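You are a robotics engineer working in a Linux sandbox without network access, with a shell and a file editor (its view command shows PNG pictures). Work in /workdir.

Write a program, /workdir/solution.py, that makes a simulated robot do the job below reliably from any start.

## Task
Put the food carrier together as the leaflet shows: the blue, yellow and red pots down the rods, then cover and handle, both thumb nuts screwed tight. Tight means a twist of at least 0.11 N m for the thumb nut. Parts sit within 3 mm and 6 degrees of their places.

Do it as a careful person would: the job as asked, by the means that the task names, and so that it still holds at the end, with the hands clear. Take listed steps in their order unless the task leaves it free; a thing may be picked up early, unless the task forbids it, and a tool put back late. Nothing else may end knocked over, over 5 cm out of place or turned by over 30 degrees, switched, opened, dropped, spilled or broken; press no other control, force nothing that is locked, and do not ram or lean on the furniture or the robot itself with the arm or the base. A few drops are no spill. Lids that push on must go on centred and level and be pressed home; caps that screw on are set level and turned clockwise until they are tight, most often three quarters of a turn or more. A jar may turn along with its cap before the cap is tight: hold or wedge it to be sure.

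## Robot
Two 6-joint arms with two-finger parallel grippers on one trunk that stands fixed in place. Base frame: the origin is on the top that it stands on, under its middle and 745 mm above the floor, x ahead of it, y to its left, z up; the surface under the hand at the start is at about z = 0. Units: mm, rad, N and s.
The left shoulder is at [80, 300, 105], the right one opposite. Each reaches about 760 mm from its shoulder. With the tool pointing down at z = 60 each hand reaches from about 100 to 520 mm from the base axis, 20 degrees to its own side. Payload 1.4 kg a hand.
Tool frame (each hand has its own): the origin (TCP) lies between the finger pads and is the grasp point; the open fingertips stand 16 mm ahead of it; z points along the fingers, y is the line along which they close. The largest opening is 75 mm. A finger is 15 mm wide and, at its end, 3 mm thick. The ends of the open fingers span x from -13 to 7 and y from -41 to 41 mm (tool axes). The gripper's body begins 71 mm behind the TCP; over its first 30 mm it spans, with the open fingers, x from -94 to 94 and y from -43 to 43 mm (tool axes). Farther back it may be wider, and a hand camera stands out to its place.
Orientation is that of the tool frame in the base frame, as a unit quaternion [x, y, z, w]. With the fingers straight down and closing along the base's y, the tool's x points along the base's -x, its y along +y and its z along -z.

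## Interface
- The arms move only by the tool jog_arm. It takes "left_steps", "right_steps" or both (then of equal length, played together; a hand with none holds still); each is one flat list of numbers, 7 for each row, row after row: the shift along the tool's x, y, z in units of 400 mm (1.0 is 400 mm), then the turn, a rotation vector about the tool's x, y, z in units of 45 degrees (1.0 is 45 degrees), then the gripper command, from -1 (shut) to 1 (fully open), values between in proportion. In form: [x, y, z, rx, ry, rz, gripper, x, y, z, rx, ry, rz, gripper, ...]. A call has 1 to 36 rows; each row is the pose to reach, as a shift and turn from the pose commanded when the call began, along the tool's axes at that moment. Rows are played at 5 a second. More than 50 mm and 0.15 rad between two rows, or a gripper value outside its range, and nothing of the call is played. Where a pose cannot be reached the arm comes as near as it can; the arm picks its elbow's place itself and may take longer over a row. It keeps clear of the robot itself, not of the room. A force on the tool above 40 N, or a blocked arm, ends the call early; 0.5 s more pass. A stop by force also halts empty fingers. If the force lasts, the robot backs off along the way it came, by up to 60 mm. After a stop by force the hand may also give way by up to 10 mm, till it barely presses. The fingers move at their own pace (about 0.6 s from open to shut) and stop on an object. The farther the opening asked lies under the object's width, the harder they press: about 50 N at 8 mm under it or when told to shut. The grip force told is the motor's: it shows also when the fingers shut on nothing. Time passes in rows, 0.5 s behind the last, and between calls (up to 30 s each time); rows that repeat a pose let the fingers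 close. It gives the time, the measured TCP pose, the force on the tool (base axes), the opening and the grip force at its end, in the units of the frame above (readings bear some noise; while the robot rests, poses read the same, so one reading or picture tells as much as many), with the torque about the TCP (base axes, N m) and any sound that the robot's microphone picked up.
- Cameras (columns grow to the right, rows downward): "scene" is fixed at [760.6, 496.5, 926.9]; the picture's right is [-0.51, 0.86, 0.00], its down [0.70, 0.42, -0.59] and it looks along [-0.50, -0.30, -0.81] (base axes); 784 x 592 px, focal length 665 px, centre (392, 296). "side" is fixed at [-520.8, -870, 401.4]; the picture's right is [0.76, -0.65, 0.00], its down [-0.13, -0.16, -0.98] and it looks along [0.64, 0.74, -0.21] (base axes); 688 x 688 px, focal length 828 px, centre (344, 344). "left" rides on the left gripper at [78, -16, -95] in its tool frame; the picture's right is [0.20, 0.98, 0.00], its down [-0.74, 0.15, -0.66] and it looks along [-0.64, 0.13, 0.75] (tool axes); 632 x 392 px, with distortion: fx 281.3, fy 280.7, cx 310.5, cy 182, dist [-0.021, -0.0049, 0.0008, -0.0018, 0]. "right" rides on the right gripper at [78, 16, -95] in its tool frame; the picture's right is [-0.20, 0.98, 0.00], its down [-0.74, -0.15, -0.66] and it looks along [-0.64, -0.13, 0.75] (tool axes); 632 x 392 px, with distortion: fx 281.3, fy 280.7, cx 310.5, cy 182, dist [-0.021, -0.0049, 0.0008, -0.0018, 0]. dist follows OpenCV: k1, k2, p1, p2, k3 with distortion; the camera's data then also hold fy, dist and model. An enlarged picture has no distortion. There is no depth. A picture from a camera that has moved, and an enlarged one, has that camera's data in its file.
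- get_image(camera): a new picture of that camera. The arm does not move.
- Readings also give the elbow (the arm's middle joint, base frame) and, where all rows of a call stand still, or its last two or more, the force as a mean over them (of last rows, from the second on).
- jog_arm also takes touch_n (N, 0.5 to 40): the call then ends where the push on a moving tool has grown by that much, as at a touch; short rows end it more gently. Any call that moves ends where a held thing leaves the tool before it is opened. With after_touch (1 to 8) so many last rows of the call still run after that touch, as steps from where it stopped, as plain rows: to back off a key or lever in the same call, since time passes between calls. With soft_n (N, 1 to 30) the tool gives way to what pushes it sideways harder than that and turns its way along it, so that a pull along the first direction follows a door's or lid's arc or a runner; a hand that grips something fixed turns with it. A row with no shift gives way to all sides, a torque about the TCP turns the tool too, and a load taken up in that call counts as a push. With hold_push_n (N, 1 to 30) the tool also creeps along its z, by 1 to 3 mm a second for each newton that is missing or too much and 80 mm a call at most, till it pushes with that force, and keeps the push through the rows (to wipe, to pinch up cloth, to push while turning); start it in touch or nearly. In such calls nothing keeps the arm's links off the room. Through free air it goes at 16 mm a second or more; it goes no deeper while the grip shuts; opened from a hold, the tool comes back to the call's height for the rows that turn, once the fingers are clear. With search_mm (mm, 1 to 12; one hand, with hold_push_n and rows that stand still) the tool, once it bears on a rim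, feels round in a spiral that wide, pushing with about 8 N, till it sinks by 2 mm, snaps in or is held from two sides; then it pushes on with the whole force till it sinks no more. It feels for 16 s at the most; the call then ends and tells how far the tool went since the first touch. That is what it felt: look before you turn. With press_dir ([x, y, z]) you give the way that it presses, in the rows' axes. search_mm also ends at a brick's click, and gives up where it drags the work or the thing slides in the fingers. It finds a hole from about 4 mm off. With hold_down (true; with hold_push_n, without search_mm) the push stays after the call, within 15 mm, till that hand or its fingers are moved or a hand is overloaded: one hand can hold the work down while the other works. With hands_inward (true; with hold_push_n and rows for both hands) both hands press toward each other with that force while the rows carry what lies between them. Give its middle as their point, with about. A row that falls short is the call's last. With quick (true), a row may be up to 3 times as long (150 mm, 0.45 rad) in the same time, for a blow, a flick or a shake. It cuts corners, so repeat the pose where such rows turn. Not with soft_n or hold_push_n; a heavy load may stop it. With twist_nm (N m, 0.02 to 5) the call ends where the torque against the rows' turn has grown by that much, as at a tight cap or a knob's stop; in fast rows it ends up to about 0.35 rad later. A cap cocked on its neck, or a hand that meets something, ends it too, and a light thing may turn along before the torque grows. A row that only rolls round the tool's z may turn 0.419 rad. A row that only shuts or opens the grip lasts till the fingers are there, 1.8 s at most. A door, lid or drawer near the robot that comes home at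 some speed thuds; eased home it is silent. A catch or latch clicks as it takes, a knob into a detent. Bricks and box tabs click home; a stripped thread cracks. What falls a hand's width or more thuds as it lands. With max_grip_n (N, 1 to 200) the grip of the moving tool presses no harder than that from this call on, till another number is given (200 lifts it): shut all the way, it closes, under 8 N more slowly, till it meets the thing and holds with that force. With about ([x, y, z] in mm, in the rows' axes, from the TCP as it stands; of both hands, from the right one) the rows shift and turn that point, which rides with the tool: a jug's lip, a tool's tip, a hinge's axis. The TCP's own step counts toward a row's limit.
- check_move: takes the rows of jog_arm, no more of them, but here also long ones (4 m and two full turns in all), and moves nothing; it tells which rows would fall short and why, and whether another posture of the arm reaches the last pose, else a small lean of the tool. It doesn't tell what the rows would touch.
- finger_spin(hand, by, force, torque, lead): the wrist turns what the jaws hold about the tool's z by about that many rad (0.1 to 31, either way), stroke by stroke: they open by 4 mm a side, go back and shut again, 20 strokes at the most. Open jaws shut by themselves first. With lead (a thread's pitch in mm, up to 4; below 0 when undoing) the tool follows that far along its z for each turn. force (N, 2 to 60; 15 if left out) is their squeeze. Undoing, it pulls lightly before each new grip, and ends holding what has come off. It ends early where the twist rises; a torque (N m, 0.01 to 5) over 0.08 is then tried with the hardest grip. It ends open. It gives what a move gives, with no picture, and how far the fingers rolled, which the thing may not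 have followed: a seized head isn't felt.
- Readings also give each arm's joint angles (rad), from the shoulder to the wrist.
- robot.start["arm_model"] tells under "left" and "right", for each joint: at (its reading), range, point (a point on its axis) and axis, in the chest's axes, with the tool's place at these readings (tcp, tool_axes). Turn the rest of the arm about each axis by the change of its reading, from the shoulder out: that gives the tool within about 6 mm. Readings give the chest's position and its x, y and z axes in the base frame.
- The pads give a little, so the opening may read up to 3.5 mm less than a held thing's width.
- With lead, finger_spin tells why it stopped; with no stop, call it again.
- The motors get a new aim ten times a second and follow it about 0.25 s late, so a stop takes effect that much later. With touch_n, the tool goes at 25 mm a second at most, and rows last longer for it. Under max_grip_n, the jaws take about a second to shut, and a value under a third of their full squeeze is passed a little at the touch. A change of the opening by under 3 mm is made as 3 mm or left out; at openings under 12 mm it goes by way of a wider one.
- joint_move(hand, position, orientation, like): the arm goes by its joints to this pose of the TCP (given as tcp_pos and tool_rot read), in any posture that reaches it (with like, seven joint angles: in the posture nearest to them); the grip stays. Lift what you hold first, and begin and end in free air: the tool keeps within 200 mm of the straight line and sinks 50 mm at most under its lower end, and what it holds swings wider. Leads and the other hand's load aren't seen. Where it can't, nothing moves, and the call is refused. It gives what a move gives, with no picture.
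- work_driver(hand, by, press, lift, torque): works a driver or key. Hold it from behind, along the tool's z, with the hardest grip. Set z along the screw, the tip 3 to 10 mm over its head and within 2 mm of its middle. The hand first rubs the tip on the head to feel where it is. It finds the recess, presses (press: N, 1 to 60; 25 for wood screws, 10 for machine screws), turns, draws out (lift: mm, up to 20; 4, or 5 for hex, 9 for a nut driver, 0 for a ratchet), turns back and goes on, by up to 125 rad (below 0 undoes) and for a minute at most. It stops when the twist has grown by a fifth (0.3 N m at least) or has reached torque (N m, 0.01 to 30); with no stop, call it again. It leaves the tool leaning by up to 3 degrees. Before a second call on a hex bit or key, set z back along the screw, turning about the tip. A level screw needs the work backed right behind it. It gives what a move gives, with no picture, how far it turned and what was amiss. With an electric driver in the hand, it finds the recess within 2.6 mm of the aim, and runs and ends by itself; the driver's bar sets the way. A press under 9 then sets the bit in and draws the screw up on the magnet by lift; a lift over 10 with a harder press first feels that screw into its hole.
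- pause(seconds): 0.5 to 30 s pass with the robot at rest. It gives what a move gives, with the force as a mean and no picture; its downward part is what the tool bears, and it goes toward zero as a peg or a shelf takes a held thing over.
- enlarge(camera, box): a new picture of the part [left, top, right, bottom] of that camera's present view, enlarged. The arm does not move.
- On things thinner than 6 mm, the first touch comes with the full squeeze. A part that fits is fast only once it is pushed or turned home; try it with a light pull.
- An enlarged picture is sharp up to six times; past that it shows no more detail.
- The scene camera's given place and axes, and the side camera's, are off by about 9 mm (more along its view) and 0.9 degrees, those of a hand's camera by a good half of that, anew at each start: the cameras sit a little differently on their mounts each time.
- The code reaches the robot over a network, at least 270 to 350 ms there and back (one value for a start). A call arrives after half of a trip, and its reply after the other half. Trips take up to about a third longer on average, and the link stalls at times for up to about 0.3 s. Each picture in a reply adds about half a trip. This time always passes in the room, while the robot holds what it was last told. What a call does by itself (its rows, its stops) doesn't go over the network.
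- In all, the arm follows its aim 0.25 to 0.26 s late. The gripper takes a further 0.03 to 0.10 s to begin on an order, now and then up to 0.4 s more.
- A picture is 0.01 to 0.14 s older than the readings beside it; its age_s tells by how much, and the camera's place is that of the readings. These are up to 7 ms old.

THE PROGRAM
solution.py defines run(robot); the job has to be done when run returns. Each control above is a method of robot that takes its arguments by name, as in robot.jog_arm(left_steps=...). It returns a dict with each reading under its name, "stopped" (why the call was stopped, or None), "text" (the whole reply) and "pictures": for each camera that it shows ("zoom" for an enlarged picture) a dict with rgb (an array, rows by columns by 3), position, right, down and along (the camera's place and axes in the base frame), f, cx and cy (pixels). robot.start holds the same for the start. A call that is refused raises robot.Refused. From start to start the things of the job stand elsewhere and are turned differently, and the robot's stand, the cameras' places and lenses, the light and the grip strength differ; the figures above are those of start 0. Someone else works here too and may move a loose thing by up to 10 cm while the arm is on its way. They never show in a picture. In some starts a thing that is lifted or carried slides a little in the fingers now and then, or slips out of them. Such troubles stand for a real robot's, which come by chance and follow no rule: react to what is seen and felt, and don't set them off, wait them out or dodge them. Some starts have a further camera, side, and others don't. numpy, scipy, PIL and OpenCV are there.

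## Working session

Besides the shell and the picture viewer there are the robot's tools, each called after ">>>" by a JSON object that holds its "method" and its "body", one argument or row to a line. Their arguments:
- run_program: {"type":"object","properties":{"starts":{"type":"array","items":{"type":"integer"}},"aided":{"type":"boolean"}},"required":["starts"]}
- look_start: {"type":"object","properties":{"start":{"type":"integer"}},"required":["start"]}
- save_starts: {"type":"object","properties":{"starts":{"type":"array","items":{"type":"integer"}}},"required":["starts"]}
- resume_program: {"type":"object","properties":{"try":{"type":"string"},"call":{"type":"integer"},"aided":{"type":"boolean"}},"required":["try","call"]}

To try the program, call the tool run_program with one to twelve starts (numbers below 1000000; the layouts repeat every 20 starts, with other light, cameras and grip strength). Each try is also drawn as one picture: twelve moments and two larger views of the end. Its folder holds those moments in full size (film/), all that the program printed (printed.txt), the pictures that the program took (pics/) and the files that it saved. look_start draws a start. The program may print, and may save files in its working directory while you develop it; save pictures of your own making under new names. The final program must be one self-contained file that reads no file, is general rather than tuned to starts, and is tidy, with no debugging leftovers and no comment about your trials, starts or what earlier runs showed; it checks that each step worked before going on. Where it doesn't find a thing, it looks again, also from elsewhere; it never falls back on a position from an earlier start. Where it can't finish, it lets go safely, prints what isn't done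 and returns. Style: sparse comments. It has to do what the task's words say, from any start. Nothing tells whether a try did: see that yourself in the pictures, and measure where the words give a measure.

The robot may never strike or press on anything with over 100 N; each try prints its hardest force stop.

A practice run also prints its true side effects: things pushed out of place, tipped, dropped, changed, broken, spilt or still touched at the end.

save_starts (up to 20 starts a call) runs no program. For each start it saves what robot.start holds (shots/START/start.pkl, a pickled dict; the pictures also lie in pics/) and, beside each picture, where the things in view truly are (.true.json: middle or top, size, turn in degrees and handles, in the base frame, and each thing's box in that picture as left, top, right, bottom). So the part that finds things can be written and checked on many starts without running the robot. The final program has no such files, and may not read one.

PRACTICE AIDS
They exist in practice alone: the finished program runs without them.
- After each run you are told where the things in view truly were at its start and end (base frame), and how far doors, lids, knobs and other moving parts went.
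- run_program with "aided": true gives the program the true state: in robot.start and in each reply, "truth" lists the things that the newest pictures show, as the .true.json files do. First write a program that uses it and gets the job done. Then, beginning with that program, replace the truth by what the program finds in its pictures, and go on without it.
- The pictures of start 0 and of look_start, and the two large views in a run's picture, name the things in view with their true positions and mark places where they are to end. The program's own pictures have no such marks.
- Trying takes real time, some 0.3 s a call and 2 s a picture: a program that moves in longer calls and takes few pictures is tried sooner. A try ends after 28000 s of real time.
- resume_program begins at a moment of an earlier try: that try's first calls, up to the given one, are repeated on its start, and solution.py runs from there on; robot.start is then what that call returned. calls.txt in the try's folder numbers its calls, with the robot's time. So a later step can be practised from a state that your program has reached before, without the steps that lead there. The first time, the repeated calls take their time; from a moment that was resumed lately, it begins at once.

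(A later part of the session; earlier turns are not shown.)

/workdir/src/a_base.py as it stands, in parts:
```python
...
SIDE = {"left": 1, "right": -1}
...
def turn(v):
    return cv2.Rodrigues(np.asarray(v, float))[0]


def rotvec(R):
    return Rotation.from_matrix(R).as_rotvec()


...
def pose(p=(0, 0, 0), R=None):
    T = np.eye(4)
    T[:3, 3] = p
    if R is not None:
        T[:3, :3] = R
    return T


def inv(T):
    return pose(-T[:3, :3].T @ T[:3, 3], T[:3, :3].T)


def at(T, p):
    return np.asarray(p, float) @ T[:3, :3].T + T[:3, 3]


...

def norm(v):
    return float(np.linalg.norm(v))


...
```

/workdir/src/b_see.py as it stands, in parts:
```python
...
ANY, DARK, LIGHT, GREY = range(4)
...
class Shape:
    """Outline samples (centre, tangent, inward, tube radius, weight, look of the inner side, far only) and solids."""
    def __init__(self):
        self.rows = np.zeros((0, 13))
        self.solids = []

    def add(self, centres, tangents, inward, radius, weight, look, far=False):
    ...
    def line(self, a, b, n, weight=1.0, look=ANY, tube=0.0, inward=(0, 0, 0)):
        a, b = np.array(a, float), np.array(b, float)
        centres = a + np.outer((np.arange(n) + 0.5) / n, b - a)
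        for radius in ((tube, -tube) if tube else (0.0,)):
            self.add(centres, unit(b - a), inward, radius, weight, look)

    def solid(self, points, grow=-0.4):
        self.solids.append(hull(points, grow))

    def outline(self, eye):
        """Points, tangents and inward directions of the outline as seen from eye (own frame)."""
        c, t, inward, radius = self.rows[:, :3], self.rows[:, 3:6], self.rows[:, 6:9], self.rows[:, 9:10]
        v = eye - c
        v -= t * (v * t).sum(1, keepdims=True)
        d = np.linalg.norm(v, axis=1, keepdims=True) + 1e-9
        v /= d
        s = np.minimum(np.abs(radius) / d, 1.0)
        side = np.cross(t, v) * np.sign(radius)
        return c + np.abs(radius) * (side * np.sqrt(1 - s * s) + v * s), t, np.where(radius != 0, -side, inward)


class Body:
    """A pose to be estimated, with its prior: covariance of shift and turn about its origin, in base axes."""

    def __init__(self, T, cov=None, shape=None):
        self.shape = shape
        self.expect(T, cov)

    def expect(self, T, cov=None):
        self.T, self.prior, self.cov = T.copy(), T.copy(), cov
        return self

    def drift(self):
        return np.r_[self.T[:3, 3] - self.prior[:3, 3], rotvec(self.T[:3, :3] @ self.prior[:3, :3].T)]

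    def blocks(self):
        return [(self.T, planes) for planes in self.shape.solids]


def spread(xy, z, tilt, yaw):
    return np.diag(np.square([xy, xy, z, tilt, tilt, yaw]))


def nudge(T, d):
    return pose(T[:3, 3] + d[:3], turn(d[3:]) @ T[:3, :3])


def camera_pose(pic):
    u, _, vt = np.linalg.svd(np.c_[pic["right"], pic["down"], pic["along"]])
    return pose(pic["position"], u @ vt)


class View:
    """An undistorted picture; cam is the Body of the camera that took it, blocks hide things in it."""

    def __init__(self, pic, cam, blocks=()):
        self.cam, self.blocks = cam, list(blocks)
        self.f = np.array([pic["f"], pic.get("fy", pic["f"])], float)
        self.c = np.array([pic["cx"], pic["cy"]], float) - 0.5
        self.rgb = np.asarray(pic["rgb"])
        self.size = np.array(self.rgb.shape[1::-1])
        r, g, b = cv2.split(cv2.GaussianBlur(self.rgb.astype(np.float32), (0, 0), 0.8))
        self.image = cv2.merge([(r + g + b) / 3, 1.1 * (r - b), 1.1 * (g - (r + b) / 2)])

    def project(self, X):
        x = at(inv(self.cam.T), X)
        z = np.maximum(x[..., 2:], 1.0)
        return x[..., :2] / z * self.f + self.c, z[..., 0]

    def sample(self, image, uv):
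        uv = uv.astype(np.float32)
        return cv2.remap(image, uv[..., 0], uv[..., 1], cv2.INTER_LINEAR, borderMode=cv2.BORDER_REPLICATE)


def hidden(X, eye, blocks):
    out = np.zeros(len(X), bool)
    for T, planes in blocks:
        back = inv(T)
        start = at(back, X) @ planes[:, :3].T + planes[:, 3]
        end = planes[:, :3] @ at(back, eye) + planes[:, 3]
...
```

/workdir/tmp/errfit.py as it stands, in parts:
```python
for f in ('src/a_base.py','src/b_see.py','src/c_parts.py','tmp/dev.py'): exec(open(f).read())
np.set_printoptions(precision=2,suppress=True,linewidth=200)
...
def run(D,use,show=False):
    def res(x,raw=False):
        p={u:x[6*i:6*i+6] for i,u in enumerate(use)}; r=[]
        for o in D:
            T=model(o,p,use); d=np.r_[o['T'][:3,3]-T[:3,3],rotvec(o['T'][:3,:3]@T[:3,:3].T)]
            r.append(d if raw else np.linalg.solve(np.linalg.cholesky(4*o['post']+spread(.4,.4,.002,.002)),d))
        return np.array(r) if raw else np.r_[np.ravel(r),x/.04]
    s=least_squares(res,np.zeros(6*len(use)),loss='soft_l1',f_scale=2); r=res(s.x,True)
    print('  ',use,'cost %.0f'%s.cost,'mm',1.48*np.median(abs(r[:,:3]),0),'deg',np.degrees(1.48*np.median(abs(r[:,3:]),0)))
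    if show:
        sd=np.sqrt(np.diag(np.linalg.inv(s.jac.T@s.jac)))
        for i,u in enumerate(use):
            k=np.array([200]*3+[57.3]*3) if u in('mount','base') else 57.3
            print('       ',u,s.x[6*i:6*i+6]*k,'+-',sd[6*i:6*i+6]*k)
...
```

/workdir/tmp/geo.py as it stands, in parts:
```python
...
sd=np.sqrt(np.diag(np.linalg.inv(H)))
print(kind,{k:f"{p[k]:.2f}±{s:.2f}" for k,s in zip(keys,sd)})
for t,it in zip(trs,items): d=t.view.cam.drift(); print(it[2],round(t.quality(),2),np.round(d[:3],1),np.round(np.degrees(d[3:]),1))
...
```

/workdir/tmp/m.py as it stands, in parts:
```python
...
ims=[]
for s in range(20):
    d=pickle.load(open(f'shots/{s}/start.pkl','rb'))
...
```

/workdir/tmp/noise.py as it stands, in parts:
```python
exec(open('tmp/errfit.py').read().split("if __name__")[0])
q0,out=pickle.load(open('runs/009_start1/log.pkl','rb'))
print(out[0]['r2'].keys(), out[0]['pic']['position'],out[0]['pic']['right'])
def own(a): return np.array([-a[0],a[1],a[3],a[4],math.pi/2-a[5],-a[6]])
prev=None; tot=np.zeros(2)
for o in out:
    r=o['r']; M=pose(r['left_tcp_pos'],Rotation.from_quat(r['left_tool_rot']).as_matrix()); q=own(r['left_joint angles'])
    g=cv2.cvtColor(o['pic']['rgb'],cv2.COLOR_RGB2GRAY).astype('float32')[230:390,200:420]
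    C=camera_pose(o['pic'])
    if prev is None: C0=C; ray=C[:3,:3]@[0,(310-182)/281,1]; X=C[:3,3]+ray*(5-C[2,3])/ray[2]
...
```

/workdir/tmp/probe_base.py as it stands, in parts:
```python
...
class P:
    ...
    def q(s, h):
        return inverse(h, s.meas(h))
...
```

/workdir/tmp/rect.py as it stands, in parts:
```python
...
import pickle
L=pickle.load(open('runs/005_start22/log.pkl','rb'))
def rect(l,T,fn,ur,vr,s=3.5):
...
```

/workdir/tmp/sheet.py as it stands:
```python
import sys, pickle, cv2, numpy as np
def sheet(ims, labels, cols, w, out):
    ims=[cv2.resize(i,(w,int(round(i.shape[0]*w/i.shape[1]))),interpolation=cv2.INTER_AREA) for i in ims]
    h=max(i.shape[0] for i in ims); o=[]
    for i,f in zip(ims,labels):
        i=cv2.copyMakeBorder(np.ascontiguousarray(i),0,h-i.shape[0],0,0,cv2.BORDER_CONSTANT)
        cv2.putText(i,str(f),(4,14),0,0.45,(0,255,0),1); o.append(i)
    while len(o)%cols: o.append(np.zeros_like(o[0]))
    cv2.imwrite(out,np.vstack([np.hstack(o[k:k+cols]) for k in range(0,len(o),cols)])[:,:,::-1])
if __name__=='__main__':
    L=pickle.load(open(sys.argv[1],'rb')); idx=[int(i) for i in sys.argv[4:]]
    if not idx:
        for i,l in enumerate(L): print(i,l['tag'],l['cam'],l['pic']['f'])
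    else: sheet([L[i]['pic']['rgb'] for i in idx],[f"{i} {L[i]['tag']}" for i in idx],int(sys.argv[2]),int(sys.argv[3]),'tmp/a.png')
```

View /workdir/tmp/a.png

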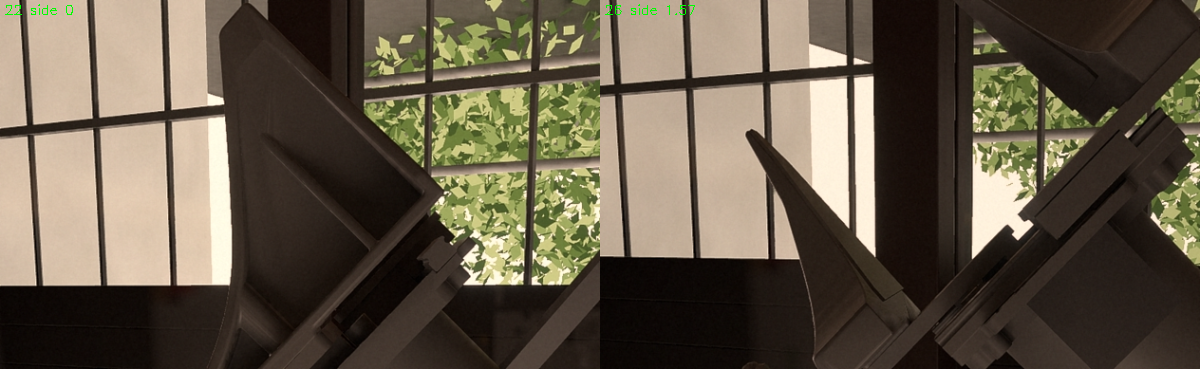

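```bash
cd /workdir; mkdir -p old; cp src/*.py old/; python3 - <<'E'
s=open('src/b_see.py').read()
head=s[:s.index('class Body:')]
new=head+'''def spread(xy, z, tilt, yaw):
    return np.diag(np.square([xy, xy, z, tilt, tilt, yaw]))


def nudge(T, d):
    return pose(T[:3, 3] + d[:3], turn(d[3:]) @ T[:3, :3])


def drift(T, start):
    return np.r_[T[:3, 3] - start[:3, 3], rotvec(T[:3, :3] @ start[:3, :3].T)]


def camera_pose(pic):
    u, _, vt = np.linalg.svd(np.c_[pic["right"], pic["down"], pic["along"]])
    return pose(pic["position"], u @ vt)


def colour_planes(rgb, blur):
    r, g, b = cv2.split(cv2.GaussianBlur(rgb.astype(np.float32), (0, 0), blur))
    return cv2.merge([(r + g + b) / 3, 1.1 * (r - b), 1.1 * (g - (r + b) / 2)])


def sample(image, uv):
    uv = uv.astype(np.float32)
    return cv2.remap(image, uv[..., 0], uv[..., 1], cv2.INTER_LINEAR, borderMode=cv2.BORDER_REPLICATE)


class Lens:
    """A pinhole camera at pose T."""

    def __init__(self, pic):
        self.T = camera_pose(pic)
        self.f = np.array([pic["f"], pic.get("fy", pic["f"])], float)
        self.c = np.array([pic["cx"], pic["cy"]], float) - 0.5
        self.size = np.array(np.shape(pic["rgb"])[1::-1])

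    def project(self, X):
        x = at(inv(self.T), X)
        z = np.maximum(x[..., 2:], 1.0)
        return x[..., :2] / z * self.f + self.c, z[..., 0]

    def shows(self, X, border=3):
        uv, depth = self.project(X)
        return (depth > 20) & (uv > border).all(-1) & (uv < self.size - 1 - border).all(-1)


class View(Lens):
    """An undistorted picture; blocks are convex solids that hide things in it."""

    def __init__(self, pic):
        super().__init__(pic)
        self.blocks = []
        self.rgb = np.asarray(pic["rgb"])
        self.image = colour_planes(self.rgb, 0.8)


def hidden(X, eye, blocks):
    out = np.zeros(len(X), bool)
    for T, planes in blocks:
        back = inv(T)
        start = at(back, X) @ planes[:, :3].T + planes[:, 3]
        end = planes[:, :3] @ at(back, eye) + planes[:, 3]
        t = start / np.where(start == end, 1e-9, start - end)
        enter = np.where(start > 0, np.where(end > 0, 2.0, t), 0.0).max(1)
        leave = np.where((start <= 0) & (end > 0), t, 1.0).min(1)
        out |= enter < leave
    return out


class Trace:
    """The visible outline of a shape at pose T in a view, and the edges found across it."""

    def __init__(self, view, shape, T):
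        self.view, self.shape, self.T = view, shape, T
        eye = view.T[:3, 3]
        rows, local = shape.rows, at(inv(T), eye)
        P, t, inward = shape.outline(local)
        X, R = at(T, P), T[:3, :3]
        uv, depth = view.project(X)
        along = view.project(X + 0.1 * t @ R.T)[0] - uv
        length = np.linalg.norm(along, axis=1) + 1e-9
        along /= length[:, None]
        normal = np.c_[along[:, 1], -along[:, 0]]
        normal[((view.project(X + 0.1 * inward @ R.T)[0] - uv) * normal).sum(1) > 0] *= -1
        scale = view.f[0] / depth
        squash = np.minimum(length / (0.1 * scale), 1.0)
        keep = (squash > 0.2) & ((rows[:, 12] == 0) | (((local - P) * rows[:, 6:9]).sum(1) > 0))
        keep[keep] = ~hidden(X[keep], eye, shape.blocks(T))
        whole = rows[keep, 10].sum()
        keep &= view.shows(X)
        keep[keep] = ~hidden(X[keep], eye, view.blocks)
        self.index = np.flatnonzero(keep)
        self.share = rows[keep, 10].sum() / (whole + 1e-9)
        self.P, self.uv, self.along, self.normal = P[keep], uv[keep], along[keep], normal[keep]
        self.scale = scale[keep]
        self.weight = rows[keep, 10] * squash[keep]
        self.look = rows[keep, 11]
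        self.match = np.zeros(len(self.P))

    def response(self, grad, level):
        """Edge strength from the colour change going outward, by the look that the inner side should have."""
        look = self.look.reshape((-1,) + (1,) * (grad.ndim - 2))
        size = np.sqrt((grad * grad).sum(-1))
        light = grad[..., 0]
        warmer = grad[..., 1] - light * level[..., 1] / (level[..., 0] + 5)
        size = np.select([look == DARK, look == LIGHT, look == GREY],
                         [np.where(light > 0, size, 0.25 * size), np.where(light < 0, size, 0.25 * size),
                          np.where(warmer > 0, size, 0.5 * size)], size)
        return size / (level[..., 0] + 25)

    def find_edges(self, reach):
        """Keeps the strongest few edges within reach (mm) of every sample."""
        n = int(np.clip(reach * np.median(self.scale), 3, 40)) + 2
        across = np.arange(-n, n + 1)
        uv = self.uv[:, None] + across[None, :, None] * self.normal[:, None]
        profile = sum(sample(self.view.image, uv + k * self.along[:, None]) for k in (-1.5, 0, 1.5)) / 3
        s = self.response((profile[:, 2:] - profile[:, :-2]) / 2, profile[:, 1:-1])
        a, b, c = s[:, :-2], s[:, 1:-1], s[:, 2:]
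        peak = np.where((b > a) & (b >= c), b, 0.0)
        offset = across[2:-2] + np.clip(0.5 * (a - c) / np.minimum(a - 2 * b + c, -1e-9), -0.5, 0.5)
        best = np.argsort(-peak, axis=1)[:, :4]
        self.offset = np.take_along_axis(offset, best, 1)
        strength = np.take_along_axis(peak, best, 1)
        self.strength = strength ** 2 / (strength ** 2 + 0.025 ** 2) * np.sqrt(strength / (strength[:, :1] + 1e-9))

    def terms(self, blur):
        """Residuals (px), weights and gradients by the pose, edges being assigned within blur (mm)."""
        view = self.view
        X = at(self.T, self.P)
        uv, depth = view.project(X)
        miss = ((uv - self.uv) * self.normal).sum(1)[:, None] - self.offset
        sigma = np.hypot(blur * self.scale, 0.7)
        p = self.strength * np.exp(-0.5 * (miss / sigma[:, None]) ** 2)
        total = p.sum(1) + 1e-9
        self.match = total / (total + 0.15)
        a = np.c_[self.normal * view.f, -(self.normal * (uv - view.c)).sum(1)] / depth[:, None] @ view.T[:3, :3].T
        noise = np.hypot(0.25 * self.scale, 0.8)
        return (p * miss).sum(1) / total, self.weight * self.match / noise ** 2, np.c_[a, np.cross(X - self.T[:3, 3], a)]

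    def quality(self):
        return float((self.weight * self.match).sum() / (self.weight.sum() + 2.0))

    def shifts(self, reach, count):
        """The few shifts (px), up to reach, at which the outline matches the picture best."""
        step = max(1.0, reach / 22, 0.5 * np.median(self.scale))
        level = cv2.GaussianBlur(self.view.image, (0, 0), 0.6 * step)
        n = int(reach / step) + 1
        grid = step * np.stack(np.meshgrid(*[np.arange(-n, n + 1)] * 2), -1)
        uv = self.uv[:, None] + grid.reshape(1, -1, 2)
        y, x, base = (sample(im, uv) for im in (*np.gradient(level, axis=(0, 1)), level))
        across = self.response(x * self.normal[:, :1, None] + y * self.normal[:, 1:, None], base)
        askew = np.linalg.norm(x * self.along[:, :1, None] + y * self.along[:, 1:, None], axis=-1)
        s = np.maximum(across - 1.5 * askew / (base[..., 0] + 25), 0) * (0.5 + 0.5 * step)
        return [grid[k] for k in peaks((self.weight @ (s / (s + 0.04))).reshape(grid.shape[:2]), count)]


def peaks(score, count, apart=5):
    found = np.argwhere(score == ndimage.maximum_filter(score, apart))
    return [tuple(k) for k in found[np.argsort(-score[tuple(found.T)])][:count]]


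def fit(view, shape, T, prior, cov, reach):
    """Moves the shape from T onto edges up to reach (mm) away, under a Gaussian prior; returns the last trace."""
    info = np.linalg.inv(cov)
    for r in [reach] + [r for r in (6.0, 3.0, 1.5) if r < reach * 0.7] + [0.8]:
        trace = Trace(view, shape, T)
        trace.cov, trace.surprise = cov, 0.0
        if len(trace.P) < 12:
            break
        trace.find_edges(1.5 * r)
        for blur in r * np.array([0.6, 0.5, 0.42, 0.35, 0.3, 0.25, 0.25]):
            miss, w, J = trace.terms(blur)
            w = w / (1 + blur * blur)
            H = info + J.T @ (J * w[:, None])
            trace.T = T = nudge(T, -np.linalg.solve(H, info @ drift(T, prior) + J.T @ (w * miss)))
        d = drift(T, prior)
        trace.cov, trace.surprise = np.linalg.inv(H), math.sqrt(d @ info @ d)
    return trace


def lock(view, shape, T, cov):
    """The best fit of a shape that is expected at T with that covariance."""
    first = Trace(view, shape, T)
    if len(first.P) < 12:
        return fit(view, shape, T, T, cov, 1.0)
    middle = at(T, first.P).mean(0)
    lever = view.T[:3, :2].T @ carry(middle - T[:3, 3])[:3]
    sideways = lever @ cov @ lever.T
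    wander = 3 * math.sqrt(np.linalg.eigvalsh(sideways)[-1])
    twist = 2.5 * math.sqrt(np.linalg.eigvalsh(cov[3:, 3:])[-1]) * np.linalg.norm(np.ptp(first.P, axis=0)) / 2
    if wander < 2.5:
        return fit(view, shape, T, T, cov, float(np.clip(wander + twist, 1.5, 8.0)))
    scale = np.median(first.scale)
    starts = [nudge(T, cov @ lever.T @ np.linalg.solve(sideways, shift / scale))
              for shift in first.shifts(wander * scale, 3)]
    fits = [fit(view, shape, start, T, cov, float(np.clip(twist, 2.5, 8.0))) for start in starts]
    return max(fits, key=lambda t: t.quality() - 0.003 * t.surprise ** 2)
'''
new=new.replace('''        self.solids = []
''','''        self.solids = []
''').replace('''    def outline(self, eye):''','''    def blocks(self, T):
        return [(T, planes) for planes in self.solids]

    def outline(self, eye):''')
open('src/b_see.py','w').write(new)
s=open('src/a_base.py').read()
s=s.replace('''def norm(v):''','''def carry(r):
    """Turns a small shift and turn about a point into the same motion about the point r beyond it."""
    M = np.eye(6)
    M[:3, 3:] = np.cross(r, np.eye(3))
    return M


def norm(v):''')
open('src/a_base.py','w').write(s)
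E
cat > tmp/dev.py <<'E'
import pickle, sys, time, json, glob
sys.path.insert(0,'/workdir/tmp')
from sheet import sheet
np.set_printoptions(precision=2,suppress=True,linewidth=200)
def draw(view, traces, up=1.0, crop=False):
    im = (255*(view.rgb/255.)**0.7).astype('uint8'); im = cv2.resize(im, None, fx=up, fy=up, interpolation=cv2.INTER_CUBIC); pts=[]
    for t in traces:
        if not len(t.P): continue
        uv = t.view.project(at(t.T, t.P))[0]; pts.append(uv)
        for p, m in zip(uv, t.match):
            cv2.circle(im, tuple(int(round(v)) for v in ((p+.5)*up-.5)*16), 16, (0,255,0) if m > .5 else (255,0,255), -1, cv2.LINE_AA, 4)
    if crop and pts:
        p=np.vstack(pts)*up; lo=np.maximum(p.min(0)-25,0).astype(int); hi=(p.max(0)+25).astype(int); im=im[lo[1]:hi[1],lo[0]:hi[0]]
    return im
E
cat > tmp/fing.py <<'E'
for f in ('src/a_base.py','src/b_see.py','src/c_parts.py','tmp/dev.py'): exec(open(f).read())
print(carry(np.array([1.,2,3]))@[0,0,0,.1,.2,.5], np.cross([.1,.2,.5],[1,2,3]))
ZO=[14.5,10,5,0,-5,-10,-15,-20,-26]; ZF=[15,10,5,0,-10,-22]
p=dict(zip([f'o{i}' for i in range(9)],[2.8,3.8,4.8,5.8,7,8.7,11,14,18])); p.update(zip([f'f{i}' for i in range(6)],[-4,-10,-16,-22,-34,-49.])); p.update(xo=5.,xi=7.,xt=6.,yf=0.3)
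def make(p,g):
    s=Shape()
    for k in (1,-1):
        y=g/2
        for i in range(8): s.line((p['xo'],k*(y+p[f'o{i}']),ZO[i]),(p['xo'],k*(y+p[f'o{i+1}']),ZO[i+1]),4,1.0,inward=(0,-k,0))
        for i in range(5): s.line((p[f'f{i}'],k*(y+p['yf']),ZF[i]),(p[f'f{i+1}'],k*(y+p['yf']),ZF[i+1]),5,1.0,inward=(0,k,0))
        s.line((p['xt'],k*(y+.5),16),(p['xt'],k*(y+2),16),3,3.0,inward=(0,0,-1))
        s.line((p['xi'],k*y,14),(p['xi'],k*y,-25),14,.25,inward=(0,k,0))
        s.solid([(x,k*(y+t),z) for z,far,th in ((15,-3,2),(0,-21,4),(-26,-52,10)) for x in (far,4.5) for t in (0.3,th)],-0.5)
    return s
items=[]
L=pickle.load(open('runs/005_start22/log.pkl','rb'))
for l in L[:20]:
    if l['tag'].startswith('fz'): items.append(((22,l['cam']),l))
for r in (8,13,36):
    L=pickle.load(open(f'runs/007_start{r}/log.pkl','rb'))
    for h in SIDE: items+=[((r,h),l) for l in [l for l in L[:-1] if l['cam']==h][::4]]
V=[]; G={}
for key,l in items:
    v=View(l['pic']); G.setdefault(key,inv(l['meas'][key[1]])@v.T); V.append((key,v,l['gap'][key[1]]))
# tool pose in camera axes per mount
def covof(key):
    C=G[key]; cov=np.zeros((6,6)); cov[:3,:3]=C[:3,:3]@np.diag([9,9,36.])@C[:3,:3].T; cov[3:,3:]=np.eye(3)*.007**2; A=carry(-C[:3,3]); return A@cov@A.T
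M={}
for key in G:
    fs=[]
    for k,v,g in V:
        if k==key: v.T=G[key]; fs.append(lock(v,make(p,g),np.eye(4),covof(key)))
    M[key]=max(fs,key=lambda t:t.quality()).T; print(key,[round(t.quality(),2) for t in fs],np.array([t.T[:3,3] for t in fs]).std(0))
keys=list(p); n=len(keys); mk=list(G); p0=dict(p)
for it in range(14):
    H=np.zeros((n+6*len(mk),)*2); g_=np.zeros(len(H)); sd=np.array([1. if k in('xo','xi','xt') else .3 if k=='yf' else 3 for k in keys]); H[:n,:n]=np.diag(1/sd**2); g_[:n]=[(p[k]-p0[k])/s**2 for k,s in zip(keys,sd)]; trs=[]; cache={}
    for i,key in enumerate(mk):
        sl=slice(n+6*i,n+6*i+6); I=np.linalg.inv(covof(key)); H[sl,sl]+=I; g_[sl]+=I@drift(M[key],np.eye(4))
    for key,v,g in V:
        if g not in cache: cache[g]=(make(p,g),[make({**p,k:p[k]+.01},g) for k in keys])
        s,pert=cache[g]; t=Trace(v,s,M[key]); t.find_edges(2.5 if it<7 else 1.2); miss,w,J=t.terms(.8 if it<4 else .4 if it<8 else .2); trs.append(t)
        A=np.zeros((len(w),len(H))); i=mk.index(key); A[:,n+6*i:n+6*i+6]=J
        A[:,:n]=np.stack([((q.rows[t.index,:3]-s.rows[t.index,:3])/.01@M[key][:3,:3].T*J[:,:3]).sum(1) for q in pert],1)
        H+=A.T@(A*w[:,None]); g_+=A.T@(w*miss)
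    st=-np.linalg.solve(H,g_)
    for k,s in zip(keys,st): p[k]+=float(s)
    for i,key in enumerate(mk): M[key]=nudge(M[key],st[n+6*i:n+6*i+6])
sd=np.sqrt(np.diag(np.linalg.inv(H))); print({k:f"{p[k]:.2f}±{s:.2f}" for k,s in zip(keys,sd)})
for key in mk:
    C=inv(M[key])@G[key]; D=inv(G[key])@C; print(key,M[key][:3,3],'mount',D[:3,3],np.degrees(rotvec(D[:3,:3])),[round(t.quality(),2) for t,x in zip(trs,V) if x[0]==key])
sheet([draw(trs[i].view,[trs[i]],1 if i<10 else 2,True) for i in (1,2,3,7,12,20)],range(6),3,500,'tmp/a.png')
E
rm -f tmp/a.png; python3 tmp/fing.py
```

```text
[-0.4  0.2  0.   0.1  0.2  0.5] [-0.4  0.2  0. ]
(22, 'left') [0.63, 0.66, 0.63, 0.66, 0.64] [3.94 2.91 4.74]
(22, 'right') [0.69, 0.69, 0.75, 0.74, 0.63] [2.34 1.21 5.31]
(8, 'left') [0.59, 0.59, 0.57, 0.6, 0.62, 0.6] [0.08 0.03 0.15]
(8, 'right') [0.59, 0.63, 0.61, 0.61, 0.67, 0.66] [0.06 0.09 0.18]
(13, 'left') [0.53, 0.51, 0.45, 0.53, 0.53, 0.51] [1.18 2.19 2.06]
(13, 'right') [0.64, 0.65, 0.62, 0.62, 0.68, 0.7] [0.15 0.07 0.18]
(36, 'left') [0.47, 0.47, 0.49, 0.45, 0.54, 0.5] [2.79 4.6  3.71]
(36, 'right') [0.64, 0.67, 0.62, 0.69, 0.67, 0.65] [2.96 3.11 0.94]
{'o0': '3.10±0.08', 'o1': '3.75±0.08', 'o2': '4.64±0.08', 'o3': '5.47±0.07', 'o4': '6.26±0.09', 'o5': '7.65±0.13', 'o6': '9.73±0.15', 'o7': '11.70±0.15', 'o8': '14.08±0.16', 'f0': '-12.90±0.61', 'f1': '-17.20±0.58', 'f2': '-20.98±0.58', 'f3': '-24.69±0.56', 'f4': '-31.10±0.59', 'f5': '-45.13±0.82', 'xo': '5.80±0.49', 'xi': '6.06±0.49', 'xt': '7.89±0.52', 'yf': '-0.09±0.04'}
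(22, 'left') [ -2.18  -3.51 -10.96] mount [ 7.72 -6.79  7.44] [ 0.75 -1.91 -0.63] [0.72, 0.66, 0.64, 0.56, 0.7]
(22, 'right') [2.62 8.47 3.  ] mount [-9.1   4.43  0.6 ] [-0.33  0.6   0.39] [0.61, 0.68, 0.73, 0.71, 0.64]
(8, 'left') [-0.33  2.46 -9.  ] mount [-4.74 -4.27  6.25] [ 1.07  1.14 -1.35] [0.77, 0.78, 0.78, 0.75, 0.76, 0.74]
(8, 'right') [ -1.22  -6.15 -10.23] mount [ 8.49 -5.13  6.08] [ 1.61 -1.26  1.24] [0.76, 0.74, 0.76, 0.77, 0.8, 0.76]
(13, 'left') [ 4.31  1.29 -7.17] mount [-1.26 -1.96  7.99] [-0.12 -0.43  0.09] [0.56, 0.54, 0.5, 0.53, 0.59, 0.57]
(13, 'right') [ 1.08  2.58 -5.31] mount [-0.01  0.76  5.03] [ 1.47 -1.12  0.5 ] [0.77, 0.79, 0.77, 0.74, 0.77, 0.75]
(36, 'left') [ 4.81  0.18 -8.69] mount [-0.09 -2.55  9.62] [-0.17 -0.53  0.7 ] [0.52, 0.52, 0.52, 0.54, 0.62, 0.59]
(36, 'right') [  4.94  -1.56 -10.89] mount [ 5.34 -0.06 11.26] [ 1.83 -1.41  1.13] [0.77, 0.81, 0.78, 0.77, 0.77, 0.76]
```

View /workdir/tmp/a.png

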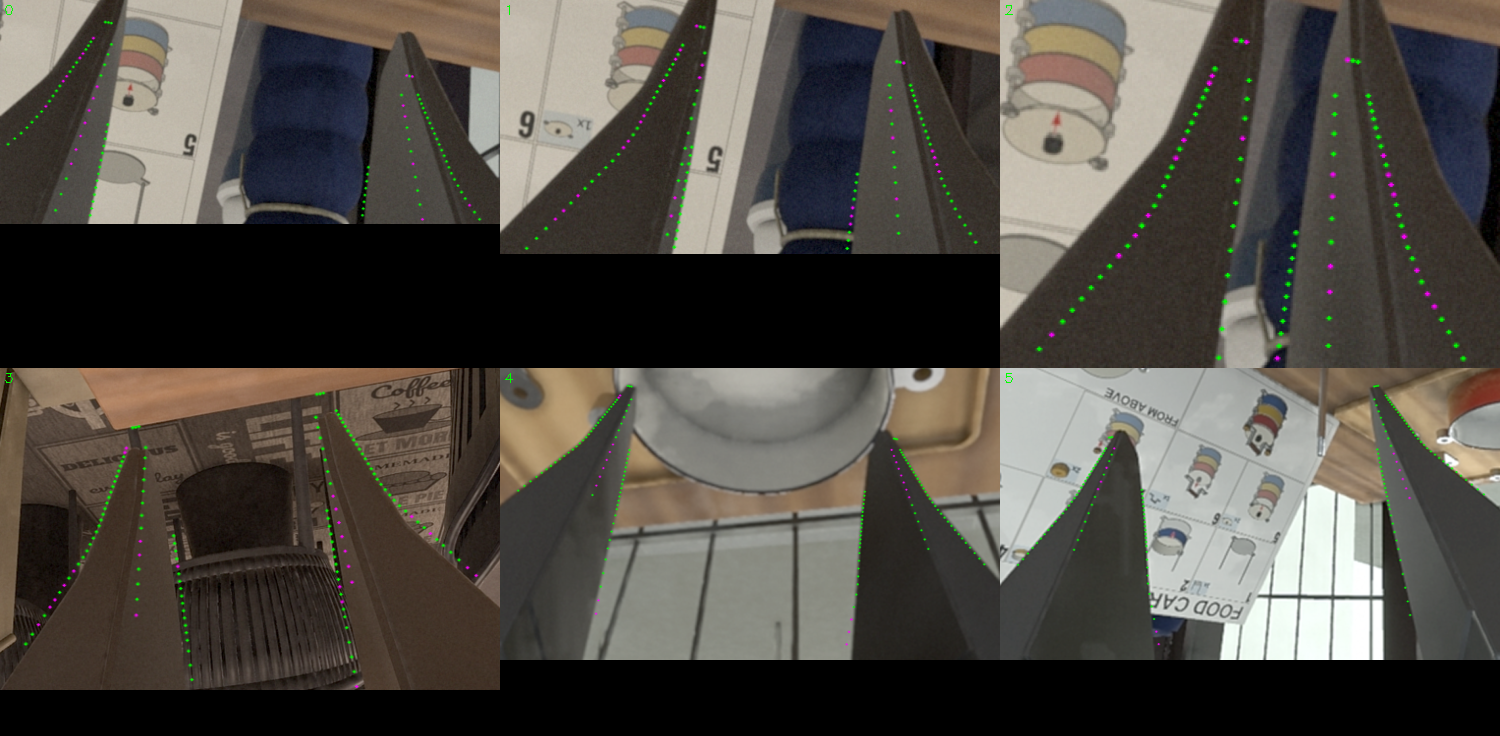

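```bash
cd /workdir; python3 - <<'E'
s=open('src/b_see.py').read()
s=s.replace('''        self.image = colour_planes(self.rgb, 0.8)
''','''        self.image = colour_planes(self.rgb, 0.8)
        self.grain = float(np.median(np.linalg.norm(self.image[::4, 2:] - self.image[::4, :-2], axis=-1))) / 2
''')
s=s.replace('''    def response(self, grad, level):''','''    def response(self, grad, level, grain):''')
s=s.replace('''        size = np.sqrt((grad * grad).sum(-1))
''','''        size = np.sqrt(np.maximum((grad * grad).sum(-1) - 2.5 * grain * grain, 0))
''')
s=s.replace("profile[:, 1:-1])","profile[:, 1:-1], self.view.grain)").replace("y * self.normal[:, 1:, None], base)","y * self.normal[:, 1:, None], base, 0.0)")
open('src/b_see.py','w').write(s)
s=open('tmp/fing.py').read()
s=s.replace("4,1.0,inward","4,1.0,DARK,inward").replace("5,1.0,inward","5,1.0,DARK,inward").replace("3,3.0,inward","3,3.0,DARK,inward").replace("14,.25,inward","14,.25,DARK,inward")
s=s.replace("[2.8,3.8,4.8,5.8,7,8.7,11,14,18]","[3.1,3.8,4.7,5.6,6.6,8.2,10.5,13,16]").replace("[-4,-10,-16,-22,-34,-49.]","[-8,-13,-18,-23,-33,-48.]")
s=s.replace("for t in (0.3,th)],-0.5)","for t in (0.6,th)],-0.5)").replace("((15,-3,2),(0,-21,4),(-26,-52,10))","((14,-3,2),(0,-15,4),(-26,-40,10))")
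s=s.replace("sd=np.array([1. if k in('xo','xi','xt')","sd=np.array([.2 if k=='xt' else 1. if k in('xo','xi')")
s=s.replace("print(key,[round(t.quality(),2) for t in fs]","print(key,round(v.grain,2),[round(t.quality(),2) for t in fs]")
open('tmp/fing.py','w').write(s)
E
rm -f tmp/a.png; python3 tmp/fing.py
```

```text
[-0.4  0.2  0.   0.1  0.2  0.5] [-0.4  0.2  0. ]
(22, 'left') 1.12 [0.71, 0.7, 0.71, 0.74, 0.72] [1.19 0.28 2.07]
(22, 'right') 1.12 [0.75, 0.65, 0.66, 0.69, 0.59] [3.82 1.97 7.34]
(8, 'left') 1.12 [0.71, 0.69, 0.68, 0.68, 0.69, 0.67] [0.09 0.05 0.21]
(8, 'right') 1.12 [0.69, 0.71, 0.7, 0.69, 0.72, 0.73] [0.06 0.08 0.24]
(13, 'left') 1.12 [0.59, 0.46, 0.42, 0.71, 0.71, 0.51] [2.48 1.94 4.11]
(13, 'right') 1.12 [0.71, 0.74, 0.71, 0.69, 0.77, 0.75] [0.11 0.05 0.14]
(36, 'left') 1.12 [0.54, 0.46, 0.44, 0.5, 0.45, 0.51] [3.72 4.18 6.01]
(36, 'right') 1.12 [0.73, 0.75, 0.7, 0.74, 0.74, 0.72] [0.07 0.04 0.12]
{'o0': '2.92±0.09', 'o1': '3.68±0.08', 'o2': '4.50±0.08', 'o3': '5.36±0.08', 'o4': '6.19±0.07', 'o5': '7.08±0.11', 'o6': '8.94±0.15', 'o7': '10.97±0.15', 'o8': '13.42±0.16', 'f0': '-8.23±0.56', 'f1': '-12.76±0.57', 'f2': '-17.40±0.53', 'f3': '-21.15±0.49', 'f4': '-28.04±0.50', 'f5': '-36.85±0.53', 'xo': '5.49±0.27', 'xi': '6.34±0.28', 'xt': '5.97±0.19', 'yf': '0.14±0.03'}
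(22, 'left') [ 1.64 -2.64 -0.76] mount [2.75 2.24 2.03] [ 0.52 -0.24  0.06] [0.77, 0.79, 0.79, 0.78, 0.78]
(22, 'right') [ 4.22  8.59 -1.29] mount [-7.24  5.71  4.93] [ 1.06 -0.19  0.69] [0.65, 0.74, 0.67, 0.66, 0.64]
(8, 'left') [-1.41  1.85 -3.27] mount [-0.95 -3.32  1.32] [ 0.07 -0.27 -0.41] [0.82, 0.82, 0.8, 0.8, 0.8, 0.79]
(8, 'right') [-2.41 -5.77 -4.72] mount [ 5.58 -4.13  1.2 ] [ 0.74 -0.18  0.46] [0.8, 0.8, 0.83, 0.81, 0.83, 0.82]
(13, 'left') [ 7.57  2.68 -9.3 ] mount [-3.57 -0.26 11.52] [ 0.34 -0.3  -0.17] [0.82, 0.83, 0.81, 0.82, 0.82, 0.83]
(13, 'right') [0.12 3.04 0.11] mount [-2.62  2.41  0.43] [ 0.83 -0.15 -0.1 ] [0.83, 0.83, 0.82, 0.78, 0.82, 0.83]
(36, 'left') [  9.63   2.25 -13.17] mount [-4.22 -0.55 15.86] [0.74 0.04 0.52] [0.79, 0.81, 0.82, 0.8, 0.81, 0.79]
(36, 'right') [ 3.93 -1.15 -5.42] mount [2.71 1.47 6.5 ] [ 1.11 -0.39  0.52] [0.83, 0.81, 0.8, 0.82, 0.83, 0.82]
```

View /workdir/tmp/a.png

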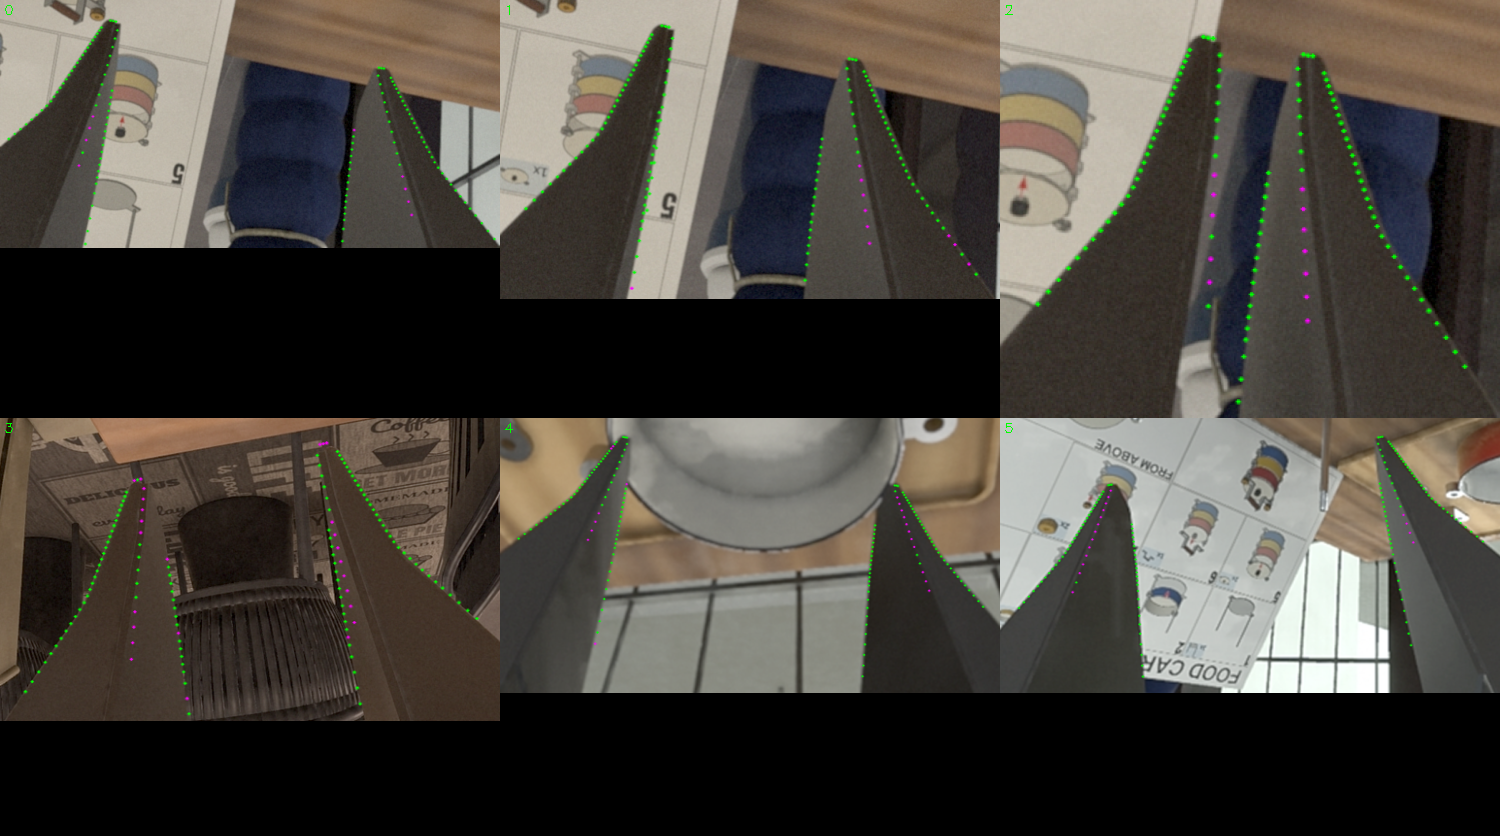

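```bash
cd /workdir; python3 - <<'E'
s=open('tmp/errfit.py').read()
s=s.replace("    if show:\n","    run.x=s.x; run.cov=np.linalg.inv(s.jac.T@s.jac)\n    if show:\n").replace("x/.04]","x/(run.sd if hasattr(run,'sd') else .04)]")
open('tmp/errfit.py','w').write(s)
open('tmp/errfit3.py','w').write('''exec(open('tmp/errfit.py').read().split("if __name__")[0])
out={}
run.sd=np.r_[.015,.015,.03,.006,.006,.006, np.radians([.3,.8,.4,1.7,1.2,1.2]), [.003]*6, .03,.03,.03,.004,.02,.004, np.radians([.001,.15,.1,.5,.5,.001])]
for r in (8,13,36):
    A=pickle.load(open(f'tmp/cal_007_start{r}.pkl','rb'))
    for h in SIDE:
        run([o for o in A if o['h']==h],['mount','off','lash','base','sag'],True); k=np.array([200]*3+[1]*3); out[r,h]=(run.x[:6]*k,run.cov[:6,:6]*np.outer(k,k))
pickle.dump(out,open('tmp/mounts.pkl','wb'))
''')
s=open('tmp/fing.py').read()
s=s.replace("yf=0.3)","yf=0.15,zt=16.)").replace("k*(y+.5),16),(p['xt'],k*(y+2),16)","k*(y+.5),p['zt']),(p['xt'],k*(y+2),p['zt'])")
s=s.replace("[3.1,3.8,4.7,5.6,6.6,8.2,10.5,13,16]","[2.9,3.7,4.5,5.4,6.2,7.1,8.9,11,13.4]").replace("[-8,-13,-18,-23,-33,-48.]","[-8,-13,-17,-21,-28,-37.]").replace("ZO=[14.5","ZO=[13").replace("ZF=[15","ZF=[13")
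s=s.replace(".2 if k=='xt' else 1. if k in('xo','xi')","3. if k in('xo','xi','xt')")
s=s.replace("M={}\n","""M={}
MM=pickle.load(open('tmp/mounts.pkl','rb'))
def priorof(key):
    if key not in MM: return np.eye(4),covof(key)
    x,c=MM[key]; C=G[key]; T=C@inv(pose(x[:3],turn(x[3:])))@inv(C); R=np.kron(np.eye(2),C[:3,:3]); A=carry(-C[:3,3])@R
    return T,A@c@A.T
""").replace("np.eye(4),covof(key)))","*priorof(key)))").replace("I=np.linalg.inv(covof(key))","I=np.linalg.inv(priorof(key)[1])").replace("drift(M[key],np.eye(4))","drift(M[key],priorof(key)[0])").replace("range(14)","range(20)")
open('tmp/fing.py','w').write(s)
E
python3 tmp/errfit3.py | grep -v lash; python3 tmp/fing.py | tail -9
```

```text
        mount [-0.06 -5.67 -0.15 -0.81 -0.24 -0.35] +- [0.84 0.97 0.67 0.06 0.25 0.28]
        off [ 0.5   0.12  0.45 -1.39  2.17 -1.47] +- [0.25 0.17 0.39 0.29 0.09 0.38]
        base [-1.03  2.24  3.96  0.12 -0.81  0.26] +- [0.36 0.48 1.49 0.08 0.08 0.24]
        sag [-0.    0.06  0.07  0.71  0.72  0.  ] +- [0.   0.02 0.08 0.2  0.41 0.  ]
        mount [ 2.98 -4.21 -2.14 -0.05  0.11 -0.2 ] +- [0.8  1.18 1.   0.05 0.23 0.26]
        off [ 0.06  0.53 -0.09  0.22  0.66 -2.17] +- [0.19 0.16 0.33 0.23 0.07 0.35]
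        base [ 0.28  2.94 -2.55 -0.03 -1.09  0.03] +- [0.51 0.38 1.54 0.08 0.09 0.19]
        sag [ 0.    0.07  0.01  0.08  0.08 -0.  ] +- [0.   0.02 0.07 0.23 0.44 0.  ]
        mount [-3.05 -1.4   8.49 -0.48 -0.13  0.04] +- [0.73 0.88 0.66 0.07 0.22 0.25]
        off [ 0.08  0.17  0.05 -1.39  0.43  0.44] +- [0.2  0.16 0.33 0.25 0.11 0.34]
        base [-3.98 -0.48 -0.04 -0.03 -0.65  0.05] +- [0.39 0.53 1.32 0.1  0.08 0.19]
        sag [-0.    0.02  0.01  0.32  0.62  0.  ] +- [0.   0.03 0.07 0.17 0.43 0.  ]
        mount [-2.55  0.04 -1.39  0.05 -0.18  0.06] +- [0.79 0.83 0.6  0.07 0.23 0.26]
        off [-0.05  0.34  0.    3.14 -0.85  1.38] +- [0.19 0.17 0.31 0.19 0.08 0.34]
        base [13.53 -4.48 -2.05 -0.1  -0.7  -0.03] +- [0.49 0.35 1.05 0.08 0.08 0.18]
        sag [-0.    0.06  0.02  0.46  0.65 -0.  ] +- [0.   0.02 0.06 0.16 0.39 0.  ]
        mount [-4.49  0.52 12.87 -0.03  0.14  0.58] +- [0.86 1.12 0.91 0.08 0.27 0.32]
        off [-0.14  0.49  0.02  0.1  -0.63  3.09] +- [0.21 0.27 0.35 0.38 0.13 0.43]
        base [ 1.24 -3.27 -1.24 -0.09 -0.82 -0.08] +- [0.83 0.63 2.13 0.13 0.17 0.19]
        sag [-0.    0.02  0.03  0.12  0.2  -0.  ] +- [0.   0.03 0.08 0.27 0.44 0.  ]
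        mount [ 0.29 -0.45  3.88  0.43  0.01 -0.12] +- [0.75 0.71 0.53 0.07 0.22 0.25]
        off [ 0.18  0.49  0.03  1.23  0.86 -1.27] +- [0.2  0.17 0.32 0.21 0.08 0.34]
        base [ 7.69  3.29 -0.75  0.08 -0.94  0.1 ] +- [0.5  0.36 1.02 0.08 0.09 0.19]
        sag [-0.    0.04  0.04  0.29  0.73  0.  ] +- [0.   0.02 0.07 0.15 0.38 0.  ]
{'o0': '2.47±0.10', 'o1': '3.06±0.08', 'o2': '3.91±0.08', 'o3': '4.82±0.08', 'o4': '5.71±0.07', 'o5': '6.54±0.09', 'o6': '8.02±0.13', 'o7': '10.21±0.15', 'o8': '12.74±0.14', 'f0': '-6.03±0.30', 'f1': '-8.61±0.28', 'f2': '-13.00±0.29', 'f3': '-17.30±0.26', 'f4': '-24.17±0.24', 'f5': '-32.50±0.28', 'xo': '7.18±0.14', 'xi': '7.73±0.15', 'xt': '-0.71±0.90', 'yf': '0.00±0.03', 'zt': '25.45±1.36'}
(22, 'left') [ 0.26 -2.59  1.73] mount [ 3.12  0.46 -0.82] [-0.58 -0.28 -0.26] [0.71, 0.77, 0.78, 0.69, 0.72]
(22, 'right') [3.75 8.59 2.54] mount [-9.07 -3.76  1.56] [-4.36  0.63  1.21] [0.57, 0.63, 0.67, 0.66, 0.58]
(8, 'left') [-2.8  1.9 -1.4] mount [-1.21 -4.87 -0.99] [-0.73 -0.04 -0.59] [0.76, 0.78, 0.73, 0.72, 0.73, 0.69]
(8, 'right') [-3.89 -5.66 -2.84] mount [ 5.44 -5.49 -1.11] [ 0.04 -0.3   0.36] [0.75, 0.73, 0.8, 0.75, 0.81, 0.76]
(13, 'left') [ 6.16  2.81 -7.22] mount [-4.18 -1.47  9.04] [-0.43  0.1  -0.34] [0.74, 0.74, 0.78, 0.74, 0.77, 0.75]
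(13, 'right') [-1.36  2.96  2.19] mount [-2.58  1.1  -2.15] [ 0.1  -0.27  0.12] [0.76, 0.74, 0.75, 0.69, 0.75, 0.75]
(36, 'left') [  8.28   2.5  -11.19] mount [-5.36 -1.63 13.49] [0.01 0.65 0.13] [0.74, 0.73, 0.75, 0.73, 0.73, 0.7]
(36, 'right') [ 2.39 -1.16 -3.15] mount [2.69 0.48 3.78] [ 0.45 -0.51  0.59] [0.78, 0.74, 0.71, 0.73, 0.83, 0.76]
```

```bash
cd /workdir; sed -i "s/3. if k in('xo','xi','xt')/.02 if k=='xt' else 3. if k in('xo','xi')/; s/xt=6.,/xt=7.,/; s/zt=16./zt=13.7/; s/ZO=\[13/ZO=[12/; s/ZF=\[13/ZF=[12/; s/((14,-3,2),(0,-15,4),(-26,-40,10))/((12,-3,1.5),(0,-12,3.5),(-26,-30,9))/" tmp/fing.py; python3 tmp/fing.py | tail -9
```

```text
{'o0': '2.88±0.09', 'o1': '3.25±0.08', 'o2': '4.08±0.08', 'o3': '5.01±0.08', 'o4': '5.91±0.07', 'o5': '6.77±0.09', 'o6': '8.42±0.14', 'o7': '10.56±0.15', 'o8': '13.08±0.15', 'f0': '-7.30±0.31', 'f1': '-9.03±0.30', 'f2': '-13.60±0.29', 'f3': '-17.69±0.25', 'f4': '-24.48±0.24', 'f5': '-32.91±0.28', 'xo': '7.25±0.14', 'xi': '7.96±0.14', 'xt': '7.00±0.02', 'yf': '-0.00±0.03', 'zt': '15.31±0.41'}
(22, 'left') [ 0.05 -2.64  0.57] mount [ 3.07  0.67 -0.04] [-0.06 -0.23 -0.05] [0.77, 0.78, 0.79, 0.77, 0.78]
(22, 'right') [0.78 8.38 7.54] mount [-10.03   1.34  -4.16] [-2.39  0.85  0.68] [0.43, 0.55, 0.66, 0.61, 0.42]
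(8, 'left') [-2.98  1.85 -1.92] mount [-0.87 -5.42 -0.7 ] [-0.77 -0.16 -0.49] [0.82, 0.82, 0.82, 0.79, 0.79, 0.79]
(8, 'right') [-3.95 -5.8  -3.47] mount [ 6.07 -6.04 -0.67] [ 0.   -0.53  0.57] [0.81, 0.8, 0.83, 0.81, 0.83, 0.82]
(13, 'left') [ 5.98  2.74 -7.93] mount [-3.84 -2.07  9.46] [-0.44 -0.02 -0.23] [0.82, 0.83, 0.81, 0.81, 0.82, 0.83]
(13, 'right') [-1.53  3.05  1.51] mount [-3.05  0.54 -1.72] [ 0.09 -0.12 -0.03] [0.83, 0.82, 0.82, 0.77, 0.82, 0.82]
(36, 'left') [  8.01   2.26 -11.74] mount [-4.15 -2.2  13.72] [0.   0.17 0.46] [0.8, 0.81, 0.82, 0.8, 0.81, 0.8]
(36, 'right') [ 2.25 -1.15 -3.98] mount [ 2.69 -0.11  4.31] [ 0.48 -0.53  0.57] [0.82, 0.82, 0.79, 0.82, 0.83, 0.82]
```

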